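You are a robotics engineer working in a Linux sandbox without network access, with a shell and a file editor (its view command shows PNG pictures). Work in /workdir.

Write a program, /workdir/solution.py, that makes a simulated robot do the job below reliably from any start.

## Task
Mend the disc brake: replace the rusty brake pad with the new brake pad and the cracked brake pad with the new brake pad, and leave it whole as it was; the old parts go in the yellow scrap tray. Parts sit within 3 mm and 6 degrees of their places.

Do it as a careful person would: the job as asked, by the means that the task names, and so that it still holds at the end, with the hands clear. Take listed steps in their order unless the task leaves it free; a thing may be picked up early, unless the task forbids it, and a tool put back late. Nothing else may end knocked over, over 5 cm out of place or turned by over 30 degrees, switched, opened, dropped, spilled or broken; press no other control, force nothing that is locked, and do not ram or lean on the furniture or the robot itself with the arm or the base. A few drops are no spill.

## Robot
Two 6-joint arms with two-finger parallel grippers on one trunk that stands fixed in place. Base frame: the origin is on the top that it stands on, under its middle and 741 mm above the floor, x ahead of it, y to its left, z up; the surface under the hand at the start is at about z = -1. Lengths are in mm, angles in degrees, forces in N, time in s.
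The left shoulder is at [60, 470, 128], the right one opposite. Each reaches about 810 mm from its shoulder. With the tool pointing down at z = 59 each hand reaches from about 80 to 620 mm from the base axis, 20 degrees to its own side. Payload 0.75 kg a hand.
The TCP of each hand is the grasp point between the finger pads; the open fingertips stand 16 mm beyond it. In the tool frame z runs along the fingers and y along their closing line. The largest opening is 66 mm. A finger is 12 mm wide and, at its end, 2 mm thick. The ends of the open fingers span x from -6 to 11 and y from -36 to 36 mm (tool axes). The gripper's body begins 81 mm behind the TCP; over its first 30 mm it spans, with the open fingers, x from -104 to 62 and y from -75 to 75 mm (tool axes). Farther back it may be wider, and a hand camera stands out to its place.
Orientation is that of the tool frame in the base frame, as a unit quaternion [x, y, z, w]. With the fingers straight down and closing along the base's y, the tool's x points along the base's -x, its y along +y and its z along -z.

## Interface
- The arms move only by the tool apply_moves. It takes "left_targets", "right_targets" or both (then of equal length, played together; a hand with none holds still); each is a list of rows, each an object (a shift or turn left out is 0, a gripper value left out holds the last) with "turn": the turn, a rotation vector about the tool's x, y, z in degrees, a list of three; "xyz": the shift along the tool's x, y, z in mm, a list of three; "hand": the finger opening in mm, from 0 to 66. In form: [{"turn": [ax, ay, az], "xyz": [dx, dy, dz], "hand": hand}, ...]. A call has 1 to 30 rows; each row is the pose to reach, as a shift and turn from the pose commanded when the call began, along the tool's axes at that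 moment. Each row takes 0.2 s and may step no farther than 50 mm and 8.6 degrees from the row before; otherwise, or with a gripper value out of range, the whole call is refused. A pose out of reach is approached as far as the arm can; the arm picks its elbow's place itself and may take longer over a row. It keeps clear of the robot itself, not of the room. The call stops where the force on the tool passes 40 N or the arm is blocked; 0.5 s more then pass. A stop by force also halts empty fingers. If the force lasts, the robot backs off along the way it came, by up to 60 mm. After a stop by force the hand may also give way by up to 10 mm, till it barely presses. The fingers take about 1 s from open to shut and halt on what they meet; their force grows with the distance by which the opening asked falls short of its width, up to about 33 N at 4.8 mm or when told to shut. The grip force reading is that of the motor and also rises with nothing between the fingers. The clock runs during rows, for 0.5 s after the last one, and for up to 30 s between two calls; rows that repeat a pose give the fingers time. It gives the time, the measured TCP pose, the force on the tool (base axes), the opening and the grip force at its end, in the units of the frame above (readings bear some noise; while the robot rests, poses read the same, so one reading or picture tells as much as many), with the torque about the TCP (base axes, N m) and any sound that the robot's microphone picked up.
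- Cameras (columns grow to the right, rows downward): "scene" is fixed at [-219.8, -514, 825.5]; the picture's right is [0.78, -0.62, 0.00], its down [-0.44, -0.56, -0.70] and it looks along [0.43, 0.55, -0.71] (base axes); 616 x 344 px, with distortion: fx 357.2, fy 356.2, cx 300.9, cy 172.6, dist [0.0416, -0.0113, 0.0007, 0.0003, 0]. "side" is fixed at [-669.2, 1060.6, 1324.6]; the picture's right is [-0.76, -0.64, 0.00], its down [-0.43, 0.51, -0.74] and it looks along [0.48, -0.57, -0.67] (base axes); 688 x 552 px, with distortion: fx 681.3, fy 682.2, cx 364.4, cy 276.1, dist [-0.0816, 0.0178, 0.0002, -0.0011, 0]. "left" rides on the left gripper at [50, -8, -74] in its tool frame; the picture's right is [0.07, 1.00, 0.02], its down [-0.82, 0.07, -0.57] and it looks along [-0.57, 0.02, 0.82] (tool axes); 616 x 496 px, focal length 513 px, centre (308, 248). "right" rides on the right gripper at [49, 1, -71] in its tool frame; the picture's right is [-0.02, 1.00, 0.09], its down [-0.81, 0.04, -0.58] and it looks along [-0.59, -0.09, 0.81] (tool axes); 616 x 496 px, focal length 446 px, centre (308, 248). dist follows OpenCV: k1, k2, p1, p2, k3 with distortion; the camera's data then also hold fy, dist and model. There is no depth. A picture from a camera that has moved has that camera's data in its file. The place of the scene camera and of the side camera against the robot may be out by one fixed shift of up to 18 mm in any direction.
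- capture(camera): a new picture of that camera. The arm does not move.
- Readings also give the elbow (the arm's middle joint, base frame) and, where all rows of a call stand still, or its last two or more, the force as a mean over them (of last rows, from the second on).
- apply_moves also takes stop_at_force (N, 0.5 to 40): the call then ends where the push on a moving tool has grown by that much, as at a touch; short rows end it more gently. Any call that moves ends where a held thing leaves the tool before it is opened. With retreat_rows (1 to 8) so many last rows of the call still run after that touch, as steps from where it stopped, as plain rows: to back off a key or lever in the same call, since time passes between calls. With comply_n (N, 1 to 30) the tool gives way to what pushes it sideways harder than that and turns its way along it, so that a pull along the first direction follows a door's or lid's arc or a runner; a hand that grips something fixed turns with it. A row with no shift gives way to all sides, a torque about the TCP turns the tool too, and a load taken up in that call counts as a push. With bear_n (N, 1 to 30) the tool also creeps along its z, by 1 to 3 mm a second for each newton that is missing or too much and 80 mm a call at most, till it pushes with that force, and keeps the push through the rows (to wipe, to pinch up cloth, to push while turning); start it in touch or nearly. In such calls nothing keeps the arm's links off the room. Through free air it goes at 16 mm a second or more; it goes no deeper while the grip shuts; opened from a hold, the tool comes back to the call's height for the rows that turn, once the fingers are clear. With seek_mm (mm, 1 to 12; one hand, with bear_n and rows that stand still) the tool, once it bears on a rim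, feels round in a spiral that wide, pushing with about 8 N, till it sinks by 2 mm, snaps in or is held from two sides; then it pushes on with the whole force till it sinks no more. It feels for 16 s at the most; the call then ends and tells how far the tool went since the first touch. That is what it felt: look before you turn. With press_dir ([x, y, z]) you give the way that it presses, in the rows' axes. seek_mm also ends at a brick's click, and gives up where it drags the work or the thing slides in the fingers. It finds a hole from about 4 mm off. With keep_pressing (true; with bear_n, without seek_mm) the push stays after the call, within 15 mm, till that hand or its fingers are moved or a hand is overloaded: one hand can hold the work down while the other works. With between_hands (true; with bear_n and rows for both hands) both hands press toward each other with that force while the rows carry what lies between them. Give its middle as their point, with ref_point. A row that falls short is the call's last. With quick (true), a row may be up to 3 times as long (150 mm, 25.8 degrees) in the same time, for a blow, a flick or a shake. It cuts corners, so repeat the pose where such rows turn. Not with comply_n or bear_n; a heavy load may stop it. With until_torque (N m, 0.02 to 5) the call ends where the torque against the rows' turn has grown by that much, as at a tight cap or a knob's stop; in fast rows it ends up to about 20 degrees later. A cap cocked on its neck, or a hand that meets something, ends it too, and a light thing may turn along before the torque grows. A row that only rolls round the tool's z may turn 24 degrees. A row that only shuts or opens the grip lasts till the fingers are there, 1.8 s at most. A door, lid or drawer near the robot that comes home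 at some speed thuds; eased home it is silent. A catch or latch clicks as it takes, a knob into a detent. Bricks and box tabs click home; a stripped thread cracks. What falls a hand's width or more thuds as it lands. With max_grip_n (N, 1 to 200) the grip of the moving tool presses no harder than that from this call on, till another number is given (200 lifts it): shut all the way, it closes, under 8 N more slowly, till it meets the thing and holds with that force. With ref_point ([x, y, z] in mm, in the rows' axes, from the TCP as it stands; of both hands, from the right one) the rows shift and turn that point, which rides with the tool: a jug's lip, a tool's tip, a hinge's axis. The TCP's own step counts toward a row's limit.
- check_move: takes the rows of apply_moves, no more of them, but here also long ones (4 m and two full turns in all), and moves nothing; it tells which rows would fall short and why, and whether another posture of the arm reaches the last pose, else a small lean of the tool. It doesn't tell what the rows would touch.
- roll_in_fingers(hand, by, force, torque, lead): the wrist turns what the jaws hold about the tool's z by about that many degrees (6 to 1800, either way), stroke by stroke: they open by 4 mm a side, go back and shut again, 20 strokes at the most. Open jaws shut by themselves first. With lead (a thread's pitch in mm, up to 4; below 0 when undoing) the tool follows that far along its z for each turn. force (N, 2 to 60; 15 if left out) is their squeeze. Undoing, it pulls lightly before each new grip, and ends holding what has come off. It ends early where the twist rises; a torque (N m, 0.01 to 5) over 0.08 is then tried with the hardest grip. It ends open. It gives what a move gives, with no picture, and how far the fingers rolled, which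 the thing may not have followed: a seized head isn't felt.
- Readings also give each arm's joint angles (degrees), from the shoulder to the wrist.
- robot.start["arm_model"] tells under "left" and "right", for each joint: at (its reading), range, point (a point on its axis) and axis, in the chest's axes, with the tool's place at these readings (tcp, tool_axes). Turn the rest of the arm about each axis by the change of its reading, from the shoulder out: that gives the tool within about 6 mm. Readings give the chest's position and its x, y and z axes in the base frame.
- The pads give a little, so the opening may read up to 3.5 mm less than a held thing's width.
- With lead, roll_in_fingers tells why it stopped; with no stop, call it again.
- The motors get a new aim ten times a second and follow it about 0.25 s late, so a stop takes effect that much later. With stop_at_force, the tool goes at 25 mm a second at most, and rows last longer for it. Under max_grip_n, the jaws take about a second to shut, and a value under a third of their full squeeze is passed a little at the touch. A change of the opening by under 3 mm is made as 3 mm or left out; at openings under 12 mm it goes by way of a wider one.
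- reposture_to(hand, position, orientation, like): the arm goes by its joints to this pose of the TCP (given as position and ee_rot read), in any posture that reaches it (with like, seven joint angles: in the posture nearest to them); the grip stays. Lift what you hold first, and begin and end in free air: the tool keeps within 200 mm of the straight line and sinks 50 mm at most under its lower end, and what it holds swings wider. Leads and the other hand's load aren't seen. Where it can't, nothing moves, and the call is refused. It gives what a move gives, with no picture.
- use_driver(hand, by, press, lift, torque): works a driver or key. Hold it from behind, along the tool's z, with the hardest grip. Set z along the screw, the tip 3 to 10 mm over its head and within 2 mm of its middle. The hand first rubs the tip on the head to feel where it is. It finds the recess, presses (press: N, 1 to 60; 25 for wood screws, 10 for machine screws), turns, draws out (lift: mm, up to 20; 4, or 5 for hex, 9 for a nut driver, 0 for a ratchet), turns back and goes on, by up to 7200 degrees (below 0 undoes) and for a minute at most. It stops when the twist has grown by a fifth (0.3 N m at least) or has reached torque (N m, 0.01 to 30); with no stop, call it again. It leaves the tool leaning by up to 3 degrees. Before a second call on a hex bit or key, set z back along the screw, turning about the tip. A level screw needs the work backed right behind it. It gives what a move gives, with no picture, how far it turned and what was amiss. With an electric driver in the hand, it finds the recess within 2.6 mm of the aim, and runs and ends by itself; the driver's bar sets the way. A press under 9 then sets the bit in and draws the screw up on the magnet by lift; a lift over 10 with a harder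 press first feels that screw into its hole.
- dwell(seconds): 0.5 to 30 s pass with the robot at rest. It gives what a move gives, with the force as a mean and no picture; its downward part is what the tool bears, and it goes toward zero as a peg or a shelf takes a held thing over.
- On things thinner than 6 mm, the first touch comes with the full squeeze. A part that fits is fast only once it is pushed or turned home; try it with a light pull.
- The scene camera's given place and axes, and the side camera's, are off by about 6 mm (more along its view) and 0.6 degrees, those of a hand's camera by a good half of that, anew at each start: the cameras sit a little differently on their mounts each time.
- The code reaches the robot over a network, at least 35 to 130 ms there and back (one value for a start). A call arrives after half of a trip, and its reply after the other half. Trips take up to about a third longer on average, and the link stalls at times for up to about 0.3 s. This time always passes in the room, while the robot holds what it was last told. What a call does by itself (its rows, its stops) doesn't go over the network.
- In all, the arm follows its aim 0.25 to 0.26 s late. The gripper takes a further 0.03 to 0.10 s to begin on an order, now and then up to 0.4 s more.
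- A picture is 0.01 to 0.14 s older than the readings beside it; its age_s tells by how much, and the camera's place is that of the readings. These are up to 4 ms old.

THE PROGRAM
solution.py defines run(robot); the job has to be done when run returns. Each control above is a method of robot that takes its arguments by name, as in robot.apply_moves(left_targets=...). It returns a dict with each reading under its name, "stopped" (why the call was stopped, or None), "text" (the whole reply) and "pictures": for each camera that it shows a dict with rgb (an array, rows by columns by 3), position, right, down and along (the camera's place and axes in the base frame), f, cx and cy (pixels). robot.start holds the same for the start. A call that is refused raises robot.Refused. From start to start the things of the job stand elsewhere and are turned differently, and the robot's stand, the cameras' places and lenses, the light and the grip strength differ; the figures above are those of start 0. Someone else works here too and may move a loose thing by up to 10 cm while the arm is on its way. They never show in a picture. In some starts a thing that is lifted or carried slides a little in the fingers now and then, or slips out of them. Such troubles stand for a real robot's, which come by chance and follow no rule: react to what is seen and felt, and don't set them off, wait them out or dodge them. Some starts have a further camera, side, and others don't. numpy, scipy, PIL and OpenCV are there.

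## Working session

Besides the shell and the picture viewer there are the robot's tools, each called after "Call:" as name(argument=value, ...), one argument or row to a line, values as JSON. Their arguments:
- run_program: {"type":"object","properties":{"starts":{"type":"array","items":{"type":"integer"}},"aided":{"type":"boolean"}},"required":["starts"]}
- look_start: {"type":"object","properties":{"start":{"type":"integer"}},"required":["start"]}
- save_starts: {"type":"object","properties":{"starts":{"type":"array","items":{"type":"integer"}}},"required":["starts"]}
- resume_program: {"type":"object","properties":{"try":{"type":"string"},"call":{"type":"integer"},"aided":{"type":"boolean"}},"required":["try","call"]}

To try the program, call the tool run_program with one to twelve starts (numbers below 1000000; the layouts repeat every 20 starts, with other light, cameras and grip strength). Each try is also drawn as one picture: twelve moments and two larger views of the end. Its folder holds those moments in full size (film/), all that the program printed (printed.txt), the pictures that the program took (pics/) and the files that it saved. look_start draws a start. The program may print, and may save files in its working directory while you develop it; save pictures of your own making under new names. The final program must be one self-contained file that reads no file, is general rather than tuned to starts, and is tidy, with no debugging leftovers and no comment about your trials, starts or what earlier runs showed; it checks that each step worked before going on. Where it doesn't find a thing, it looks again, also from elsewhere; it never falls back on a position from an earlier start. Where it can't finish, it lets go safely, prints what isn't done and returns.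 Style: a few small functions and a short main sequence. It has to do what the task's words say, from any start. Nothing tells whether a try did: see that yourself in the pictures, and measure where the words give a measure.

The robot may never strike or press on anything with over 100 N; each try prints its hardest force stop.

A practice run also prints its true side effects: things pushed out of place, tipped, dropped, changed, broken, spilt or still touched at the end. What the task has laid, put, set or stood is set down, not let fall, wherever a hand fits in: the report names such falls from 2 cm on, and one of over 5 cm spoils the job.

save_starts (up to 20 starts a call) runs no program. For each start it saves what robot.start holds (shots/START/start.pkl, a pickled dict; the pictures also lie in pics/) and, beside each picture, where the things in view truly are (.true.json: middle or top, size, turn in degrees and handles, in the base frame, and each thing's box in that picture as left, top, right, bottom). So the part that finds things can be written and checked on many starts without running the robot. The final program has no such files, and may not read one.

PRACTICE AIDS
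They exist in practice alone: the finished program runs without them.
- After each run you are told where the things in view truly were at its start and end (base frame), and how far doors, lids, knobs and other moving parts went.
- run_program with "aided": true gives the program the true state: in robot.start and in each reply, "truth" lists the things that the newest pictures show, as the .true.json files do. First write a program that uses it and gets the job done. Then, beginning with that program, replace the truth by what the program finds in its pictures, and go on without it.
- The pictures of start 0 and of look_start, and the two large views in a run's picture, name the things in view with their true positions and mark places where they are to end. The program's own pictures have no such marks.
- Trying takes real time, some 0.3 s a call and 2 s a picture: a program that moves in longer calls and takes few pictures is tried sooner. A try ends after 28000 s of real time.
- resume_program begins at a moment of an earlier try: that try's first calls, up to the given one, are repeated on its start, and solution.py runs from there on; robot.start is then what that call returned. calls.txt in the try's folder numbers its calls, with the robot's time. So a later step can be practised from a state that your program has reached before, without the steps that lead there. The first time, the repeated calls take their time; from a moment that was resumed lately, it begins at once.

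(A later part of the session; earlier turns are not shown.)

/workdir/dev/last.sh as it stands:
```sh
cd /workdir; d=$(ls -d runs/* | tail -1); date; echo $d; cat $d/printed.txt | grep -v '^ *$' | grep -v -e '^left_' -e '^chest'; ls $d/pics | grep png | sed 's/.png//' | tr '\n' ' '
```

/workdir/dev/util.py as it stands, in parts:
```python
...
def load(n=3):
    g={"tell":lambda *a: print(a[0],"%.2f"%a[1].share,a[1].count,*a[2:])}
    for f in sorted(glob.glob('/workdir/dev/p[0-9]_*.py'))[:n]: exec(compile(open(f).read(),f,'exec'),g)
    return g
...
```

Call:
run_program(
  starts=[190,191,192,193,194,195,196,197,198,199],
)

```text
start 190: the program ran to its end; ended at 1124 s after 774 calls; force stops 0; side effects: none; picture: runs/061_start190/film.png
truly, at the start (base frame, mm): new brake pad middle [191.0, -258.0, 55.0], turned -82.0 degrees; new brake pad middle [249.0, -250.0, 55.0], turned -82.0 degrees; pad pin middle [192.0, 4.0, 147.0], turned -82.0 degrees; pad cover middle [203.0, 6.0, 154.0], turned -82.0 degrees; rusty brake pad middle [191.0, 4.0, 145.0], turned -82.0 degrees; cracked brake pad middle [216.0, 8.0, 145.0], turned 98.0 degrees; yellow scrap tray top [172.0, 268.0, 3.0], turned -91.0 degrees; scrap tray middle [172.0, 268.0, 16.0], turned -91.0 degrees; hydraulic fluid bottle middle [623.0, -17.0, 102.0], turned -105.0 degrees; leaflet middle [493.0, 394.0, 123.0], turned -77.0 degrees
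truly, at the end (base frame, mm): new brake pad middle [191.0, 5.0, 145.0], turned -83.0 degrees; new brake pad middle [216.0, 7.0, 145.0], turned 98.0 degrees; pad pin middle [193.0, 4.0, 147.0], turned -82.0 degrees; pad cover middle [203.0, 6.0, 154.0], turned -82.0 degrees; rusty brake pad middle [207.0, 272.0, 10.0], turned -179.0 degrees; cracked brake pad middle [146.0, 281.0, 10.0], turned -1.0 degrees; yellow scrap tray top [172.0, 269.0, 3.0], turned -91.0 degrees; scrap tray middle [172.0, 269.0, 16.0], turned -91.0 degrees; leaflet middle [493.0, 394.0, 123.0], turned -77.0 degrees
Setback: the pad cover left the fingers.
Setback: the pad cover has moved.
The brake is mended, and the old pads are in the scrap tray.

start 191: the program ran to its end; ended at 946 s after 666 calls; force stops 0; side effects: none; picture: runs/061_start191/film.png
truly, at the start (base frame, mm): new brake pad middle [246.0, -322.0, 54.0], turned -93.0 degrees; new brake pad middle [304.0, -326.0, 54.0], turned -93.0 degrees; pad pin middle [298.0, -65.0, 145.0], turned -93.0 degrees; pad cover middle [309.0, -65.0, 152.0], turned -93.0 degrees; rusty brake pad middle [297.0, -65.0, 142.0], turned -93.0 degrees; cracked brake pad middle [322.0, -66.0, 142.0], turned 87.0 degrees; yellow scrap tray top [308.0, 229.0, 3.0], turned -93.0 degrees; scrap tray middle [308.0, 229.0, 16.0], turned -93.0 degrees
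truly, at the end (base frame, mm): new brake pad middle [297.0, -64.0, 142.0], turned -93.0 degrees; new brake pad middle [321.0, -66.0, 142.0], turned 86.0 degrees; pad pin middle [299.0, -65.0, 145.0], turned -93.0 degrees; pad cover middle [309.0, -65.0, 152.0], turned -94.0 degrees; rusty brake pad middle [342.0, 233.0, 10.0], turned -3.0 degrees; cracked brake pad middle [270.0, 232.0, 10.0], turned -179.0 degrees; yellow scrap tray top [308.0, 229.0, 3.0], turned -93.0 degrees; scrap tray middle [308.0, 229.0, 16.0], turned -93.0 degrees
Setback: the left arm was stopped.
The brake is mended, and the old pads are in the scrap tray.

start 192: the program ran to its end; ended at 1009 s after 670 calls; force stops 0; side effects: none; picture: runs/061_start192/film.png
truly, at the start (base frame, mm): new brake pad middle [148.0, -272.0, 49.0], turned -103.0 degrees; new brake pad middle [205.0, -285.0, 49.0], turned -103.0 degrees; pad pin middle [245.0, -27.0, 140.0], turned -103.0 degrees; pad cover middle [256.0, -30.0, 147.0], turned -103.0 degrees; rusty brake pad middle [244.0, -27.0, 138.0], turned -103.0 degrees; cracked brake pad middle [268.0, -33.0, 138.0], turned 77.0 degrees; yellow scrap tray top [314.0, 250.0, -3.0], turned -96.0 degrees; leaflet middle [529.0, 128.0, 119.0], turned -92.0 degrees; scrap tray middle [314.0, 250.0, 10.0], turned -96.0 degrees; hydraulic fluid bottle middle [635.0, -224.0, 109.0], turned -96.0 degrees
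truly, at the end (base frame, mm): new brake pad middle [245.0, -26.0, 138.0], turned -104.0 degrees; new brake pad middle [268.0, -33.0, 138.0], turned 76.0 degrees; pad pin middle [246.0, -28.0, 140.0], turned -103.0 degrees; pad cover middle [256.0, -30.0, 147.0], turned -104.0 degrees; rusty brake pad middle [346.0, 250.0, 4.0], turned -7.0 degrees; cracked brake pad middle [285.0, 262.0, 4.0], turned 174.0 degrees; yellow scrap tray top [314.0, 250.0, -3.0], turned -96.0 degrees; scrap tray middle [314.0, 250.0, 10.0], turned -96.0 degrees; leaflet middle [529.0, 128.0, 119.0], turned -92.0 degrees
Setback: the cracked pad left the fingers.
Setback: the pad cover has moved.
The brake is mended, and the old pads are in the scrap tray.

start 193: the program ran to its end; ended at 1076 s after 717 calls; force stops 0; side effects: none; picture: runs/061_start193/film.png
truly, at the start (base frame, mm): new brake pad middle [315.0, -220.0, 46.0], turned -79.0 degrees; new brake pad middle [372.0, -209.0, 46.0], turned -79.0 degrees; pad pin middle [301.0, 42.0, 138.0], turned -79.0 degrees; pad cover middle [312.0, 44.0, 145.0], turned -79.0 degrees; rusty brake pad middle [299.0, 42.0, 135.0], turned -79.0 degrees; cracked brake pad middle [324.0, 47.0, 135.0], turned 101.0 degrees; yellow scrap tray top [259.0, 305.0, -6.0], turned -86.0 degrees; scrap tray middle [259.0, 305.0, 7.0], turned -86.0 degrees; leaflet middle [580.0, 307.0, 117.0], turned -62.0 degrees
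truly, at the end (base frame, mm): new brake pad middle [299.0, 41.0, 135.0], turned -79.0 degrees; new brake pad middle [324.0, 46.0, 135.0], turned 101.0 degrees; pad pin middle [301.0, 42.0, 138.0], turned -78.0 degrees; pad cover middle [312.0, 44.0, 145.0], turned -78.0 degrees; rusty brake pad middle [290.0, 311.0, 1.0], turned 3.0 degrees; cracked brake pad middle [229.0, 299.0, 1.0], turned -177.0 degrees; yellow scrap tray top [259.0, 305.0, -6.0], turned -86.0 degrees; scrap tray middle [259.0, 305.0, 7.0], turned -86.0 degrees; leaflet middle [580.0, 307.0, 117.0], turned -62.0 degrees
Setback: the new front pad is out of reach.
The brake is mended, and the old pads are in the scrap tray.

start 194: the program ran to its end; ended at 1067 s after 744 calls; force stops 0; side effects: none; picture: runs/061_start194/film.png
truly, at the start (base frame, mm): new brake pad middle [168.0, -267.0, 44.0], turned -87.0 degrees; new brake pad middle [203.0, -270.0, 44.0], turned -85.0 degrees; pad pin middle [191.0, -6.0, 132.0], turned -87.0 degrees; pad cover middle [201.0, -5.0, 138.0], turned -87.0 degrees; rusty brake pad middle [189.0, -6.0, 129.0], turned -87.0 degrees; cracked brake pad middle [213.0, -4.0, 129.0], turned 93.0 degrees; yellow scrap tray top [189.0, 274.0, -6.0], turned -82.0 degrees; leaflet middle [394.0, 287.0, 124.0], turned -84.0 degrees; scrap tray middle [189.0, 274.0, 7.0], turned -82.0 degrees; hydraulic fluid bottle middle [653.0, -120.0, 92.0], turned -67.0 degrees
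truly, at the end (base frame, mm): new brake pad middle [213.0, -5.0, 129.0], turned 93.0 degrees; new brake pad middle [189.0, -6.0, 129.0], turned -87.0 degrees; pad pin middle [190.0, -6.0, 132.0], turned -87.0 degrees; pad cover middle [201.0, -5.0, 138.0], turned 93.0 degrees; rusty brake pad middle [212.0, 299.0, 1.0], turned -161.0 degrees; cracked brake pad middle [154.0, 288.0, 1.0], turned 11.0 degrees; yellow scrap tray top [189.0, 275.0, -6.0], turned -82.0 degrees; leaflet middle [394.0, 287.0, 124.0], turned -84.0 degrees; scrap tray middle [189.0, 275.0, 7.0], turned -82.0 degrees
Setback: the pad cover left the fingers.
The brake is mended, and the old pads are in the scrap tray.

start 195: the program ran to its end; ended at 1029 s after 669 calls; force stops 0; side effects: none; picture: runs/061_start195/film.png
truly, at the start (base frame, mm): new brake pad middle [274.0, -280.0, 47.0], turned -76.0 degrees; new brake pad middle [352.0, -272.0, 47.0], turned -80.0 degrees; pad pin middle [288.0, -19.0, 137.0], turned -80.0 degrees; pad cover middle [299.0, -17.0, 144.0], turned -80.0 degrees; rusty brake pad middle [287.0, -19.0, 134.0], turned -80.0 degrees; cracked brake pad middle [311.0, -15.0, 134.0], turned 100.0 degrees; yellow scrap tray top [255.0, 251.0, -3.0], turned -68.0 degrees; scrap tray middle [255.0, 251.0, 11.0], turned -68.0 degrees; leaflet middle [519.0, 205.0, 123.0], turned -87.0 degrees
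truly, at the end (base frame, mm): new brake pad middle [287.0, -19.0, 134.0], turned -81.0 degrees; new brake pad middle [312.0, -15.0, 134.0], turned 99.0 degrees; pad pin middle [289.0, -19.0, 137.0], turned -80.0 degrees; pad cover middle [299.0, -17.0, 144.0], turned -81.0 degrees; rusty brake pad middle [280.0, 272.0, 3.0], turned 21.0 degrees; cracked brake pad middle [213.0, 268.0, 3.0], turned -155.0 degrees; yellow scrap tray top [254.0, 252.0, -3.0], turned -68.0 degrees; scrap tray middle [254.0, 252.0, 11.0], turned -68.0 degrees; leaflet middle [519.0, 205.0, 123.0], turned -87.0 degrees
Setback: the new front pad left the fingers.
Setback: the pad cover has moved.
The brake is mended, and the old pads are in the scrap tray.

start 196: the program ran to its end; ended at 989 s after 672 calls; force stops 0; side effects: none; picture: runs/061_start196/film.png
truly, at the start (base frame, mm): new brake pad middle [173.0, -246.0, 53.0], turned -101.0 degrees; new brake pad middle [209.0, -256.0, 53.0], turned -101.0 degrees; pad pin middle [261.0, 1.0, 142.0], turned -101.0 degrees; pad cover middle [272.0, -1.0, 149.0], turned -101.0 degrees; rusty brake pad middle [260.0, 1.0, 139.0], turned -101.0 degrees; cracked brake pad middle [284.0, -3.0, 139.0], turned 79.0 degrees; yellow scrap tray top [319.0, 286.0, 2.0], turned -104.0 degrees; scrap tray middle [319.0, 286.0, 16.0], turned -104.0 degrees; leaflet middle [543.0, 201.0, 129.0], turned -108.0 degrees; hydraulic fluid bottle middle [618.0, -181.0, 105.0], turned -111.0 degrees
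truly, at the end (base frame, mm): new brake pad middle [259.0, 2.0, 139.0], turned -101.0 degrees; new brake pad middle [284.0, -4.0, 139.0], turned 79.0 degrees; pad pin middle [262.0, 1.0, 142.0], turned 79.0 degrees; pad cover middle [272.0, -1.0, 149.0], turned -102.0 degrees; rusty brake pad middle [354.0, 278.0, 9.0], turned -17.0 degrees; cracked brake pad middle [292.0, 294.0, 9.0], turned 164.0 degrees; yellow scrap tray top [319.0, 286.0, 2.0], turned -104.0 degrees; scrap tray middle [319.0, 286.0, 16.0], turned -104.0 degrees; leaflet middle [543.0, 201.0, 129.0], turned -108.0 degrees
Setback: the pad pin left the fingers.
The brake is mended, and the old pads are in the scrap tray.

start 197: the program ran to its end; ended at 1014 s after 733 calls; force stops 0; side effects: none; picture: runs/061_start197/film.png
truly, at the start (base frame, mm): new brake pad middle [302.0, -268.0, 51.0], turned -87.0 degrees; new brake pad middle [360.0, -264.0, 51.0], turned -87.0 degrees; pad pin middle [324.0, -6.0, 143.0], turned -87.0 degrees; pad cover middle [335.0, -5.0, 150.0], turned -87.0 degrees; rusty brake pad middle [322.0, -6.0, 141.0], turned -87.0 degrees; cracked brake pad middle [348.0, -5.0, 141.0], turned 93.0 degrees; yellow scrap tray top [326.0, 263.0, -1.0], turned -77.0 degrees; scrap tray middle [326.0, 263.0, 13.0], turned -77.0 degrees
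truly, at the end (base frame, mm): new brake pad middle [322.0, -7.0, 141.0], turned -87.0 degrees; new brake pad middle [347.0, -5.0, 141.0], turned 93.0 degrees; pad pin middle [325.0, -6.0, 143.0], turned -87.0 degrees; pad cover middle [335.0, -5.0, 150.0], turned -87.0 degrees; rusty brake pad middle [356.0, 272.0, 6.0], turned 11.0 degrees; cracked brake pad middle [294.0, 261.0, 6.0], turned -170.0 degrees; yellow scrap tray top [326.0, 264.0, -1.0], turned -77.0 degrees; scrap tray middle [326.0, 264.0, 13.0], turned -77.0 degrees
The brake is mended, and the old pads are in the scrap tray.

start 198: the program ran to its end; ended at 872 s after 598 calls; force stops 0; side effects: none; picture: runs/061_start198/film.png
truly, at the start (base frame, mm): new brake pad middle [195.0, -373.0, 49.0], turned -94.0 degrees; new brake pad middle [231.0, -392.0, 49.0], turned -96.0 degrees; pad pin middle [251.0, -117.0, 143.0], turned -94.0 degrees; pad cover middle [263.0, -117.0, 150.0], turned -94.0 degrees; rusty brake pad middle [250.0, -117.0, 140.0], turned -94.0 degrees; cracked brake pad middle [276.0, -118.0, 140.0], turned 86.0 degrees; yellow scrap tray top [283.0, 164.0, -4.0], turned -104.0 degrees; hydraulic fluid bottle middle [628.0, -256.0, 95.0], turned -124.0 degrees; brake cleaner can middle [679.0, 452.0, 100.0], turned -85.0 degrees; scrap tray middle [283.0, 164.0, 10.0], turned -104.0 degrees
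truly, at the end (base frame, mm): new brake pad middle [275.0, -119.0, 140.0], turned 85.0 degrees; new brake pad middle [250.0, -117.0, 140.0], turned -95.0 degrees; pad pin middle [252.0, -117.0, 143.0], turned -94.0 degrees; pad cover middle [263.0, -117.0, 150.0], turned -94.0 degrees; rusty brake pad middle [316.0, 166.0, 3.0], turned -19.0 degrees; cracked brake pad middle [259.0, 184.0, 3.0], turned 158.0 degrees; yellow scrap tray top [283.0, 164.0, -4.0], turned -104.0 degrees; scrap tray middle [283.0, 164.0, 10.0], turned -104.0 degrees; leaflet middle [568.0, 176.0, 131.0], turned -77.0 degrees
The brake is mended, and the old pads are in the scrap tray.

start 199: the program ran to its end; ended at 951 s after 669 calls; force stops 0; side effects: none; picture: runs/061_start199/film.png
truly, at the start (base frame, mm): new brake pad middle [277.0, -258.0, 46.0], turned -90.0 degrees; new brake pad middle [333.0, -258.0, 46.0], turned -90.0 degrees; pad pin middle [314.0, 2.0, 134.0], turned -90.0 degrees; pad cover middle [325.0, 2.0, 141.0], turned -90.0 degrees; rusty brake pad middle [312.0, 2.0, 132.0], turned -90.0 degrees; cracked brake pad middle [337.0, 2.0, 132.0], turned 90.0 degrees; yellow scrap tray top [295.0, 290.0, -4.0], turned -95.0 degrees; scrap tray middle [295.0, 290.0, 10.0], turned -95.0 degrees; leaflet middle [588.0, 281.0, 132.0], turned -98.0 degrees
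truly, at the end (base frame, mm): new brake pad middle [336.0, 2.0, 132.0], turned 90.0 degrees; new brake pad middle [312.0, 3.0, 132.0], turned -90.0 degrees; pad pin middle [314.0, 2.0, 134.0], turned -90.0 degrees; pad cover middle [325.0, 2.0, 141.0], turned -90.0 degrees; rusty brake pad middle [330.0, 312.0, 3.0], turned -14.0 degrees; cracked brake pad middle [266.0, 300.0, 3.0], turned 174.0 degrees; yellow scrap tray top [294.0, 286.0, -4.0], turned -96.0 degrees; scrap tray middle [294.0, 286.0, 10.0], turned -96.0 degrees; leaflet middle [588.0, 281.0, 132.0], turned -98.0 degrees
The brake is mended, and the old pads are in the scrap tray.
```

```bash
cd /workdir && cat dev/pics.py; ls runs/061_start194/pics | grep png | wc -l; ls runs/061_start194/pics | grep png | tr '\n' ' '; echo; grep -n -i -E "thud|left the|heard|stopped" runs/061_start194/calls.txt | head -20; head -c 1500 runs/061_start194/calls.txt
```

```text
import sys;sys.path.insert(0,'dev')
from util import *
d=rundir(sys.argv[1]);k=float(sys.argv[3]);a,b=map(int,sys.argv[4:6])
fs=sorted((int(f.split('/')[-1].split('_')[0]),f) for f in glob.glob(d+'/pics/*.png'))
fs=[(n,f) for n,f in fs if a<=n<=b]
tile([cv2.resize(cv2.imread(f)[...,::-1],None,fx=k,fy=k,interpolation=cv2.INTER_AREA).copy() for n,f in fs],cols=int(sys.argv[2]),labels=[str(n) for n,f in fs])
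91
000_left.png 000_right.png 000_scene.png 000_side.png 003_scene.png 004_side.png 006_right.png 009_right.png 011_right.png 014_right.png 018_right.png 021_right.png 025_left.png 027_left.png 030_left.png 034_left.png 037_left.png 041_right.png 046_right.png 092_right.png 095_right.png 098_right.png 100_right.png 106_right.png 140_right.png 142_right.png 147_right.png 179_right.png 182_right.png 278_scene.png 279_side.png 281_left.png 283_left.png 286_left.png 323_left.png 325_left.png 327_left.png 353_left.png 355_left.png 357_left.png 360_left.png 397_left.png 399_left.png 401_left.png 419_left.png 421_left.png 423_left.png 428_right.png 430_right.png 435_right.png 456_left.png 459_left.png 464_left.png 466_left.png 497_left.png 499_left.png 505_left.png 507_left.png 511_right.png 513_right.png 516_right.png 539_left.png 541_left.png 545_left.png 547_left.png 571_left.png 573_left.png 579_left.png 581_left.png 585_right.png 587_right.png 591_right.png 622_left.png 624_left.png 627_left.png 629_left.png 657_left.png 659_left.png 698_left.png 700_left.png 703_right.png 705_right.png 713_right.png 738_left.png 740_left.png 744_left.png 746_left.png 774_left.png 776_left.png 797_left.png 800_left.png 
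1 8.5 s apply_moves
2 8.5 s capture
3 8.6 s capture
4 12.1 s apply_moves
5 12.5 s capture
6 18.5 s apply_moves
7 18.9 s capture
8 21.9 s apply_moves
9 22.2 s capture
10 27.4 s apply_moves
11 27.8 s capture
12 33.6 s apply_moves
13 35.4 s apply_moves
14 35.7 s capture
15 41.3 s apply_moves
16 41.6 s capture
17 45.9 s apply_moves
18 48.9 s apply_moves
19 49.2 s capture
20 52.3 s apply_moves
21 52.6 s capture
22 57.7 s apply_moves
23 58.1 s capture
24 63.9 s apply_moves
25 65.6 s apply_moves
26 66.0 s capture
27 71.5 s apply_moves
28 71.8 s capture
29 76.6 s apply_moves
30 81.5 s apply_moves
31 81.8 s capture
32 83.6 s apply_moves
33 87.4 s apply_moves
34 87.8 s capture
35 89.9 s apply_moves
36 90.7 s apply_moves
37 91.5 s apply_moves
38 92.2 s apply_moves
39 93.2 s apply_moves
40 94.2 s apply_moves
41 95.1 s apply_moves
42 95.9 s apply_moves
43 96.7 s apply_moves
44 97.6 s apply_moves
45 98.6 s apply_moves
46 99.3 s apply_moves
47 100.9 s apply_moves
48 101.9 s apply_moves
49 102.8 s apply_moves
50 103.8 s apply_moves
51 105.0 s apply_moves
52 106.2 s apply_moves
53 107.3 s apply_moves
54 108.5 s apply_moves
55 109.6 s apply_moves
56 110.6 s apply_moves
57 111.8 s apply_moves
58 112.9 s apply_moves
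59 114.1 s apply_moves
60 115.3 s apply_moves
61 116.2 s apply_moves
62 117.0 s apply_moves
63 118.4 s apply_moves
64 123.5 s apply_moves
65 125.1 s apply_moves
66 126.7 s apply_moves
67 128.6 s apply_moves
68 130.2 s apply_moves
69 131.8 s apply_moves
70 134.9 s apply_moves
71 137.5
```

```bash
cd /workdir && ls shots | head -30; python3 - <<'E'
import json,glob
f=sorted(glob.glob('shots/*/pics/*scene.true.json'))[0]
d=json.load(open(f))
for t in (d if isinstance(d,list) else d.get('things',d)):
    if 'pin' in str(t) or 'cover' in str(t): print(t)
E
```

```text
0
1
10
1000
1001
1002
1003
1004
1005
1006
1007
1008
1009
1010
1011
1012
1013
1014
1015
1016
1017
1018
1019
1020
1021
1022
1023
1024
1025
1026
{'name': 'pad pin', 'centre': [157.0, -11.0, 144.0], 'size': [14.0, 16.0, 98.0], 'yaw': -79.0, 'tilt': 90, 'foot_top_z': [136.0, 152.0], 'box': [281, 177, 303, 197]}
{'name': 'pad cover', 'centre': [167.0, -9.0, 151.0], 'size': [71.0, 47.0, 33.0], 'yaw': -79.0, 'tilt': 0, 'foot_top_z': [135.0, 167.0], 'box': [282, 164, 315, 195]}
```

```bash
cd /workdir && python3 dev/pics.py 061.194 4 0.55 41 150 && cp pics/a.png pics/a1.png && python3 dev/pics.py 061.194 4 0.55 698 800 && cp pics/a.png pics/a2.png; ls pics | head -3
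```

```text
a.png
a1.png
a2.png
```

View /workdir/pics/a1.png

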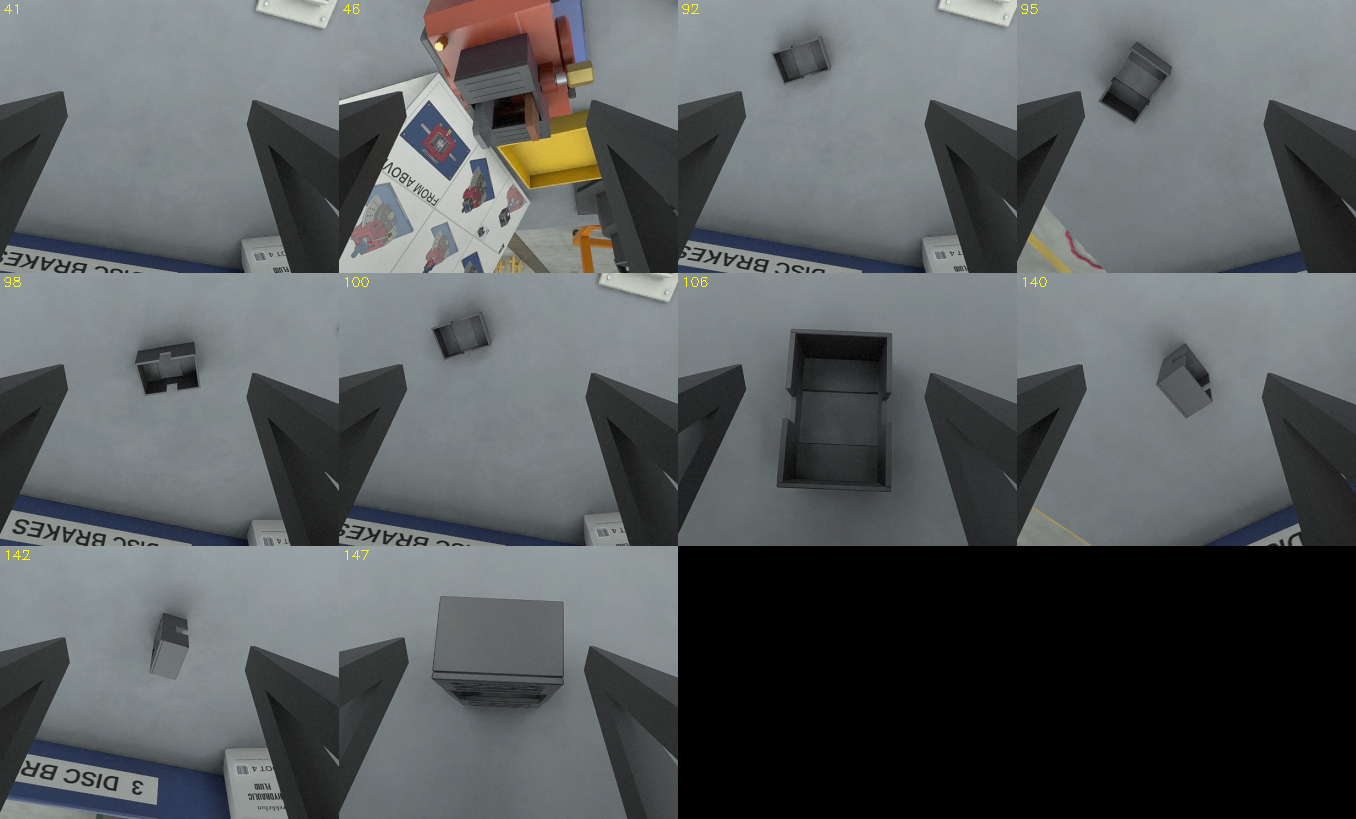

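View /workdir/pics/a2.png

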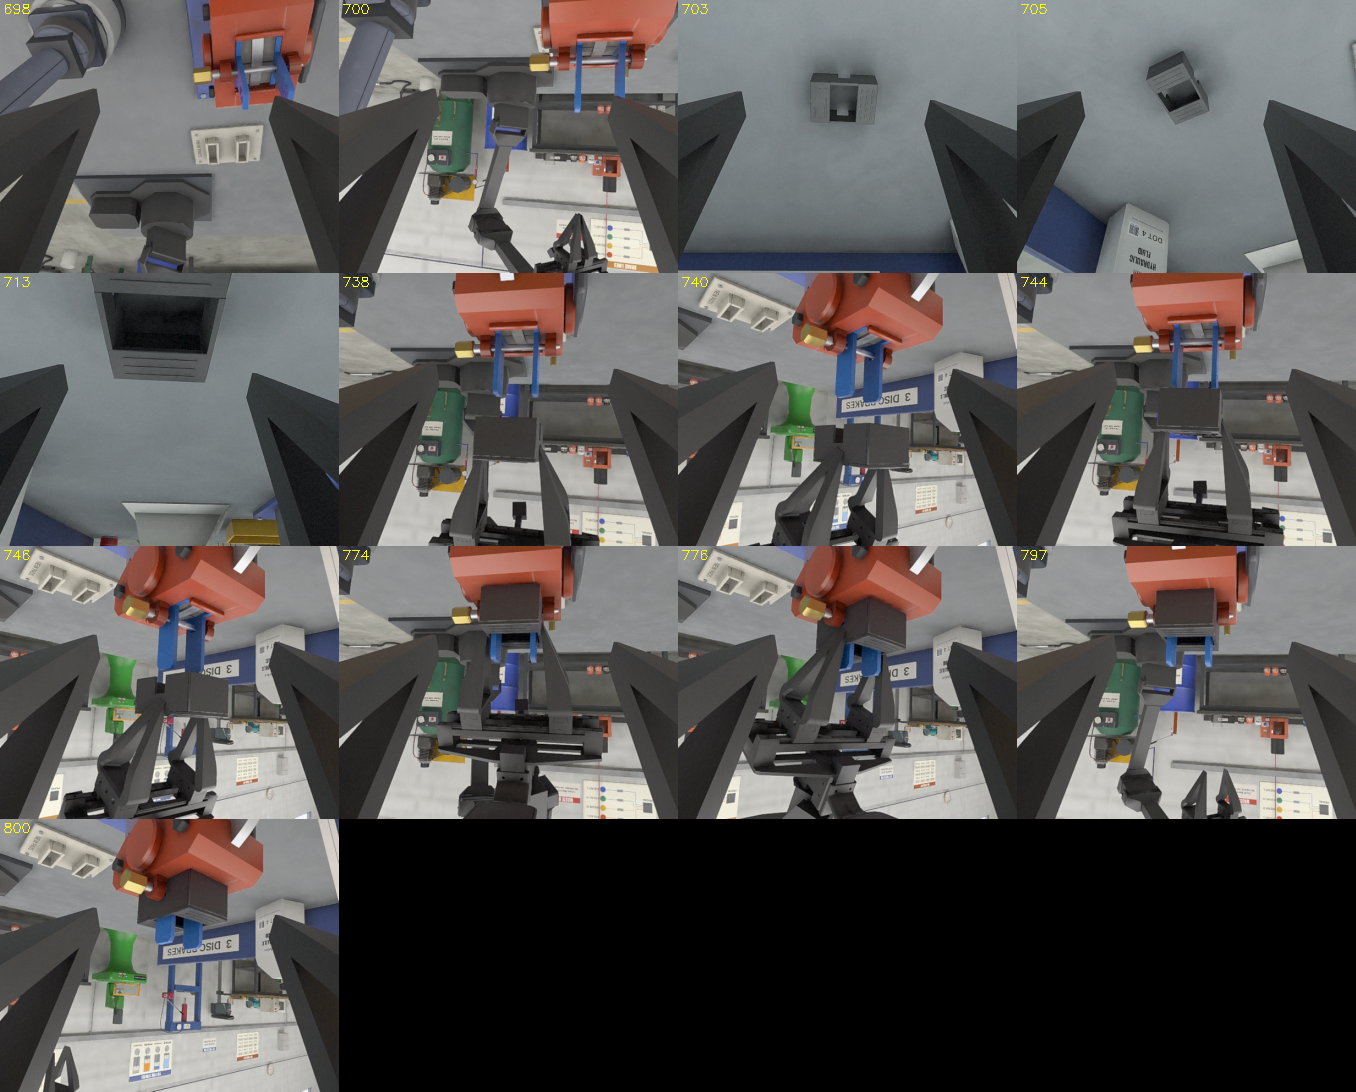

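```bash
cd /workdir && python3 - <<'E'
import cv2,glob,numpy as np
def im(f): return cv2.imread(f)
def crop(a,cx,cy,r,size=300,gamma=1.0):
    a=cv2.copyMakeBorder(a,200,200,200,200,cv2.BORDER_CONSTANT)
    c=a[int(cy)+200-r:int(cy)+200+r,int(cx)+200-r:int(cx)+200+r]
    return (255*(cv2.resize(c,(size,size),interpolation=cv2.INTER_CUBIC)/255.)**gamma).astype(np.uint8)
def lab(a,t): a=a.copy(); cv2.putText(a,t,(4,16),0,0.5,(0,255,255),1); return a
d='runs/061_start194/pics/'
a=crop(im(d+'106_right.png'),290,250,170,gamma=0.6); b=crop(im(d+'703_right.png'),302,180,75,gamma=0.7)
rows=[np.hstack([lab(a,'cover inside'),lab(a[::-1,::-1],'same, half turn'),lab(b,'cover top'),lab(b[::-1,::-1],'same, half turn')])]
def head(f):
    a=im(f);h=cv2.cvtColor(a,cv2.COLOR_BGR2HSV)
    m=cv2.inRange(h,(14,90,60),(32,255,255))
    n,l,s,c=cv2.connectedComponentsWithStats(m)
    ok=[i for i in range(1,n) if 250<s[i,4]<2500]
    i=min(ok,key=lambda i:np.hypot(c[i][0]-250,c[i][1]-120))
    return crop(a,*c[i],50)
for k in (-2,-1):
    r=[]
    for run in ('061_start197','061_start196','060_start185','058_start171'):
        fs=sorted(glob.glob(f'runs/{run}/pics/*_left.png'))
        r.append(lab(head(fs[k]),run[4:]+(' (not turned)' if '197' in run else '')))
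    rows.append(np.hstack(r))
cv2.imwrite('pics/sym.png',np.vstack(rows))
E
```

```text
(no output)
```

View /workdir/pics/sym.png

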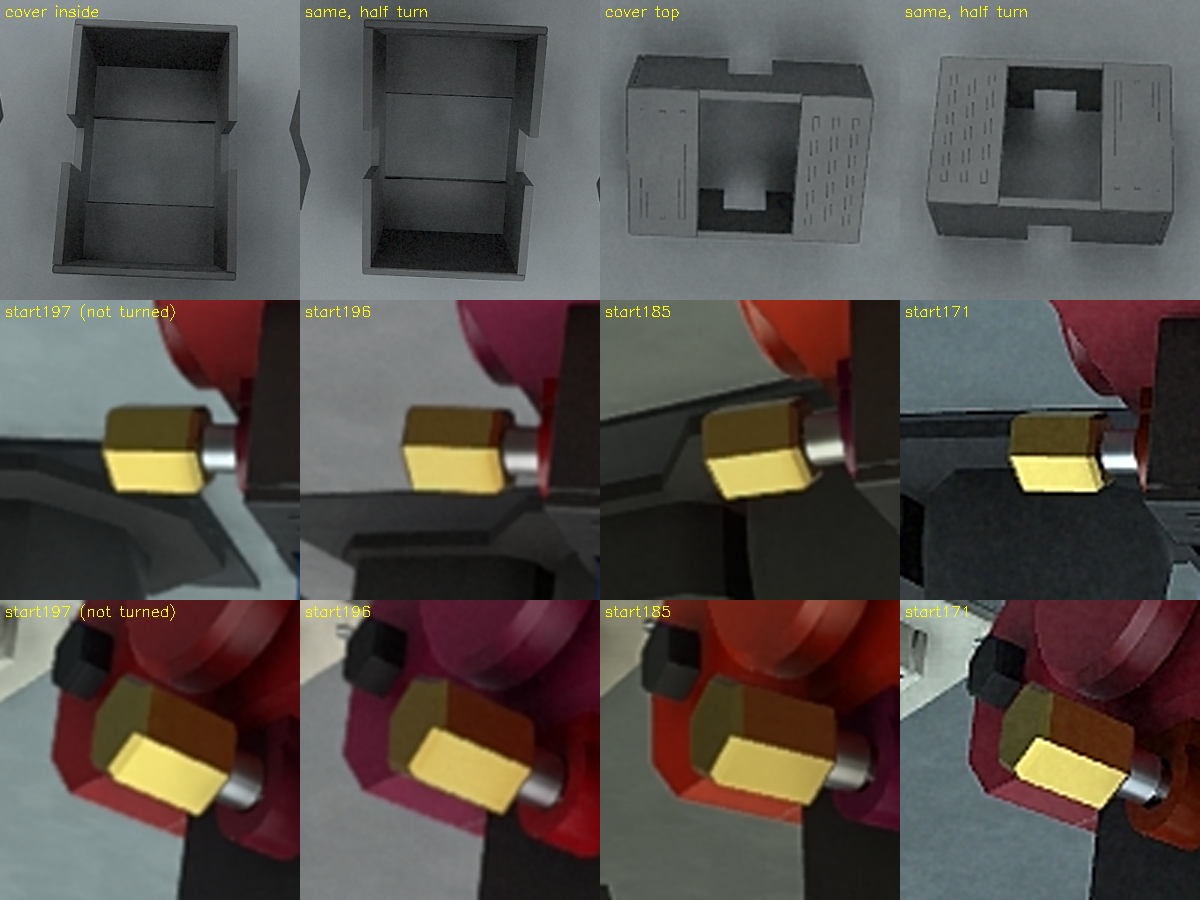

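```bash
cd /workdir && for s in 191 193 197; do echo $s; ls runs/061_start$s/pics | grep png | sed 's/.png//; s/_left/L/; s/_right/R/; s/_scene/S/; s/_side/s/' | tr '\n' ' '; echo; done; grep -v -E '^[0-9]+ [0-9.]+ s (apply_moves|capture)$' runs/061_start191/calls.txt | head
```

```text
191
000L 000R 000S 000s 003S 004s 006R 009R 011R 014R 018R 021R 025L 027L 030L 034L 037L 041R 045R 105R 108R 195S 196s 198L 201L 250L 253L 255L 270L 272L 275L 278L 328L 330L 333L 352L 354L 357L 360R 362R 367R 391L 393L 397L 400L 427L 429L 435L 437L 440R 443R 446R 465L 468L 472L 474L 495L 497L 503L 505L 509R 511R 517R 544L 546L 551L 553L 576L 578L 609L 611L 614R 616R 622R 646L 648L 654L 656L 690L 692L 716L 718L 
193
000L 000R 000S 000s 003S 004s 006R 009R 011R 014R 018R 021R 025L 027L 030L 034L 037L 041R 045R 102R 105R 193S 194s 196L 199L 238L 240L 242L 261L 263L 265L 269L 300L 303L 305L 323L 325L 328L 332R 334R 344R 363L 365L 370L 373L 403L 405L 411L 413L 417R 419R 421R 424R 426R 435L 438L 458L 499R 501R 512R 514R 542R 545R 551L 553L 556R 558R 563R 582L 584L 589L 591L 619L 621L 656L 658L 661R 664R 669R 697L 699L 706L 708L 740L 742L 769L 771L 
197
000L 000R 000S 000s 003S 004s 006R 009R 011R 014R 018R 021R 025L 027L 030L 034L 037L 041R 045R 102R 106R 205S 206s 208L 211L 253L 255L 257L 274L 276L 278L 282L 327L 329L 331L 347L 349L 352L 355R 357R 363R 393L 395L 400L 403L 432L 434L 440L 442L 446R 448R 452R 475L 477L 481L 483L 513L 515L 522L 524L 527R 529R 535R 564L 566L 571L 573L 603L 605L 651L 653L 656R 659R 669R 691L 693L 699L 701L 746L 748L 776L 778L 785L 787L 
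```

```bash
cd /workdir && python3 dev/pics.py 061.193 3 0.7 415 460
```

```text
(no output)
```

View /workdir/pics/a.png

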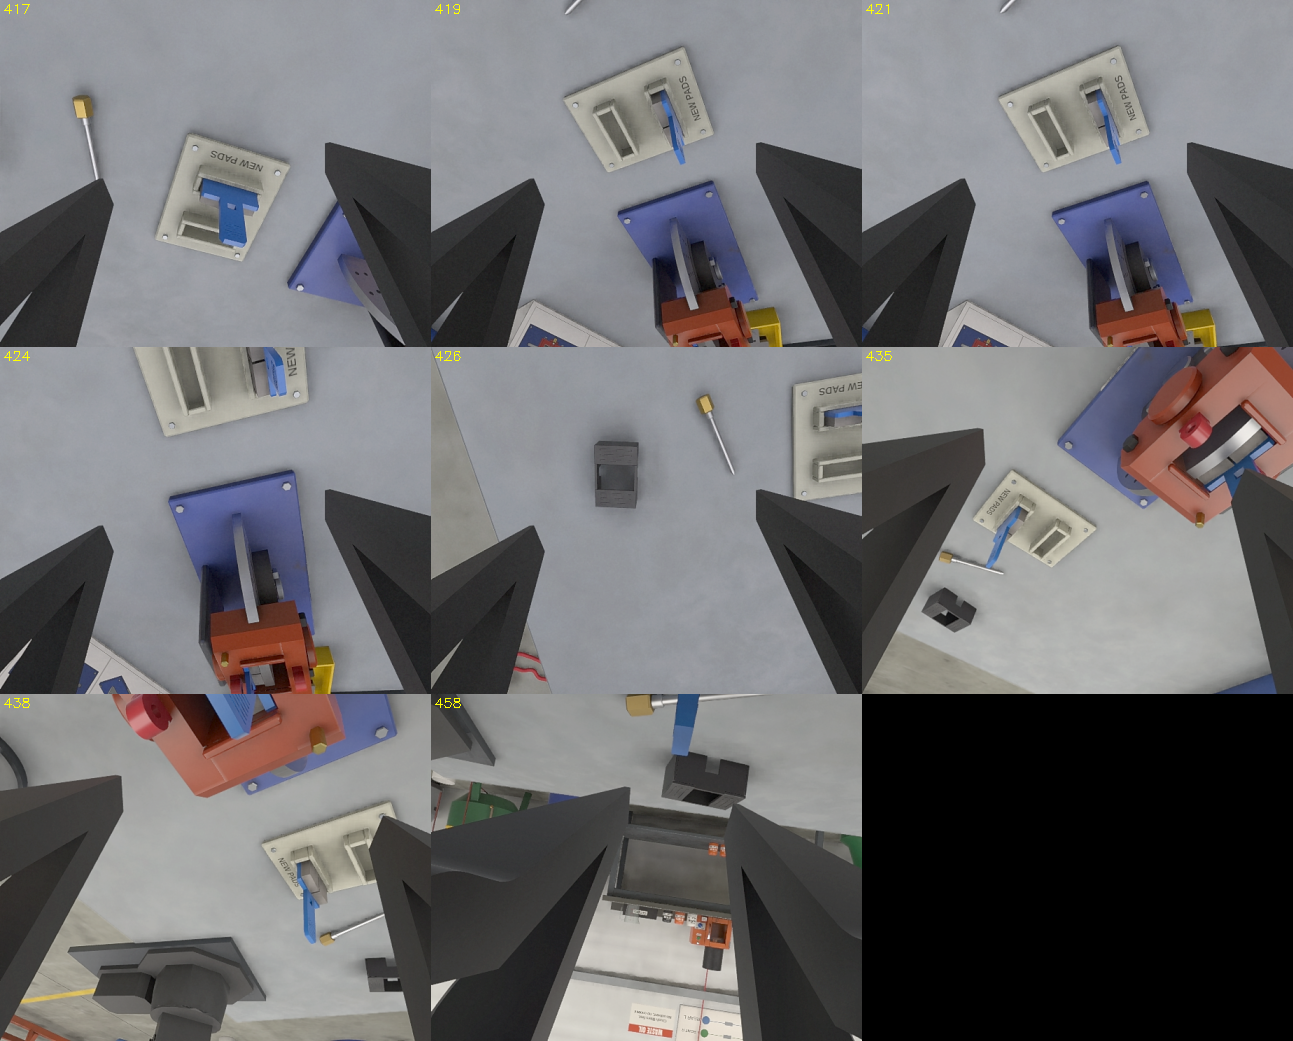

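```bash
cd /workdir && ls dev; cat dev/off.py; cat dev/util.py | head -60; cat runs/061_start193/pics/417_right.json; cat dev/rbuild.sh
```

```text
ba0.py
base0.py
brief.sh
build.sh
calls.py
caps.py
cases.py
dbg.py
drops.py
ed.py
evalc.py
evald.py
fake.py
final.sh
fits.py
heads.py
ibuild.sh
inject.py
last.sh
lbuild.sh
lead.py
log.sh
loop.py
mont.py
off.py
p1_geom.py
p2_shapes.py
p3_vision.py
p4_arm.py
p5_find.py
p6_hand.py
p7_job.py
pics.py
pinlog.py
pinroll.py
raw.py
rbuild.sh
rec.sh
shim.py
show.py
spots.py
stats.py
t1.py
t10.py
t11.py
t12.py
t2.py
t3.py
t4.py
t5.py
t6.py
t7.py
t8.py
t9.py
tray.py
util.py
where.py
x1.py
x2.py
x3.py
zoom.py
import sys,pickle,json,glob,types; sys.path.insert(0,'/workdir')
import solution as S
from solution import *
np.set_printoptions(precision=0,suppress=True,linewidth=200)
OLD=S.GRIPPER
NEW=Shape([box(25, 75, (-111, -81)), box((-104, 62), 20, (-111, -81)), box((40, 68), 25, (-81, -66)), box(35, 35, (-220, -111)), box((-116,-58),27,(-138,-90))], step=10)
class H(Hand):
    def __init__(s,r,side): Arm.__init__(s,r,side); s.load=None
S.Hand=H
def choose(job,hand,part,grips,goals):
    poses, rates = job.takes(hand, part, grips)
    rates = np.minimum(rates, job.eases(hand, part, goals, grips).max(0))
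    doubts = part.doubts(grips) + [min(0.8 * k, 4 + 0.1 * k) for k in range(len(grips))]
    t,c=np.unravel_index(np.argmax(rates - np.add.outer(0.8 * np.arange(len(poses)), doubts)), rates.shape)
    return int(t),int(c),round(rates[t,c])

def make(st):
    start=pickle.load(open(f'shots/{st}/start.pkl','rb'))
    th=[t for f in sorted(glob.glob(f'shots/{st}/pics/*.true.json')) for t in json.load(open(f))['things']]
    cov=next(t for t in th if t['name']=='pad cover'); s=cov['size'][0]/71
    job=Job(types.SimpleNamespace(start=start))
    job.build(at(*cov['centre'][:2],cov['foot_top_z'][0])@rot(z=cov['yaw']+90),s)
    job.cover.seated=False; job.cover.pose=at(400,-480,0)
    return job,th,s
import numpy as np,cv2,pickle
np.set_printoptions(precision=2,suppress=True,linewidth=170)
def tile(ims,out='pics/a.png',cols=3,k=1.0,gamma=.7,labels=None):
    ims=[cv2.resize((255*(i/255.)**gamma).astype(np.uint8),None,fx=k,fy=k,interpolation=cv2.INTER_AREA if k<1 else cv2.INTER_CUBIC) for i in ims]
    h=max(i.shape[0] for i in ims);w=max(i.shape[1] for i in ims)
    W=np.zeros((h*-(-len(ims)//cols),w*cols,3),np.uint8)
    for n,i in enumerate(ims):
        cv2.putText(i,str(labels[n] if labels else n),(3,13),0,.45,(255,255,0),1)
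        W[n//cols*h:n//cols*h+i.shape[0],n%cols*w:n%cols*w+i.shape[1]]=i
    cv2.imwrite(out,W[...,::-1])
import glob,os
def load(n=3):
    g={"tell":lambda *a: print(a[0],"%.2f"%a[1].share,a[1].count,*a[2:])}
    for f in sorted(glob.glob('/workdir/dev/p[0-9]_*.py'))[:n]: exec(compile(open(f).read(),f,'exec'),g)
    return g
def draw(view,items,k=1,crop=None,gamma=1):
    im=(255*(view.rgb/255.)**gamma).astype(np.uint8)
    im=cv2.resize(im,None,fx=k,fy=k,interpolation=cv2.INTER_CUBIC)
    for n,(parts,X,scr) in enumerate(items):
        P,*_=view.outline(parts,X,scr)
        for u,v in (view.project(P@X[:3,:3].T+X[:3,3])+.5)*k-.5:
            cv2.circle(im,(int(round(u)),int(round(v))),0 if k<1.9 else 1,[(0,255,0),(0,255,255),(255,255,0),(255,0,255)][n%4],-1)
    if crop: im=im[int(crop[1]*k):int(crop[3]*k),int(crop[0]*k):int(crop[2]*k)]
    return im
def mk(p,R):
    T=np.eye(4);T[:3,:3]=R;T[:3,3]=p;return T
def picfile(f):
    import json
    d=json.load(open(f[:-4]+'.json'));d['rgb']=cv2.imread(f)[...,::-1];return d
def bundle(g,items,keys,widths=(5,4,3,2,1.5,1,1,.8),prior=2.0):
    """items: (fit, builder). adjusts g['D'][keys] and the fits."""
    D=g['D'];ap=g['apply'];cache={}
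    for width in widths:
        H=np.eye(len(keys))/prior**2;b=np.zeros(len(keys));back=[];cache={}
        for f,build in items:
            if build not in cache:
                base=build();ds=[]
                for k in keys:
                    D[k]+=.01;ds.append([(ap(T,s.corners)-ap(T0,s0.corners))/.01 for (s,T),(s0,T0) in zip(build(),base)]);D[k]-=.01
                cache[build]=base,ds
            f.parts,ds=cache[build];v=f.views[0];X=f.pose
            P,W=v.outline(f.parts,X,f.screens);ids=v.ids
            if len(P)<10: back.append(None);continue
            n=v.normals(X,P,W);px,sl=f.slopes(v,f.change,P);A=np.einsum('nc,nck->nk',n,sl)
            C=np.zeros((len(P),len(keys)))
            for kk in range(len(keys)):
                dP=np.zeros_like(P)
                for m,(s,T) in enumerate(f.parts):
                    sel=ids[:,0]==m;ijt=s.ijt[ids[sel,1]];d=ds[kk][m]
                    dP[sel]=d[ijt[:,0].astype(int)]*(1-ijt[:,2:])+d[ijt[:,1].astype(int)]*ijt[:,2:]
                C[:,kk]=((v.project(ap(X,P+.01*dP))-px)*n).sum(1)/.01
            where,clear=v.crossings(px,n,int(3*width+2));pull=clear*np.exp(-.5*(where/width)**2)
            w=pull.max(1)/(1+width**2);r=(pull*where).sum(1)/(pull.sum(1)+1e-9)
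            AA=A.T@(A*w[:,None])+np.eye(6);AC=A.T@(C*w[:,None]);Ar=A.T@(w*r)-f.change
            H+=C.T@(C*w[:,None])-AC.T@np.linalg.solve(AA,AC);b+=C.T@(w*r)-AC.T@np.linalg.solve(AA,Ar);back.append((AA,AC,Ar))
            f.share=(pull.max(1)>.2).mean()
        d=np.linalg.solve(H,b)
        for k,x in zip(keys,d):D[k]+=x
        for (f,_),bk in zip(items,back):
            if bk: f.change=f.change+np.linalg.solve(bk[0],bk[2]-bk[1]@d)
{"position": [174.7, -322.5, 294.1], "right": [-0.5145, 0.8566, -0.0384], "down": [0.7422, 0.4674, 0.4803], "along": [0.4294, 0.2186, -0.8763], "f": 482.0, "cx": 308.0, "cy": 248.0, "age_s": 0.074}# rbuild.sh START STEP x,y,z
cd /workdir; bash dev/build.sh; cat dev/shim.py >> solution.py
python3 - <<P >> solution.py
import pickle,zlib,base64
s=pickle.load(open('shots/$1/start.pkl','rb')); s['pictures']={k:(v if k in('left','right') else None) for k,v in s['pictures'].items()}
print('STEP, WHERE = $2, ($3)'); print('START =',base64.b85encode(zlib.compress(pickle.dumps(s))))
P
```

Call:
save_starts(
  starts=[193],
)

```text
shots/193: start.pkl, pics/000_scene.true.json, pics/000_right.true.json, pics/000_left.true.json, pics/000_side.true.json
```

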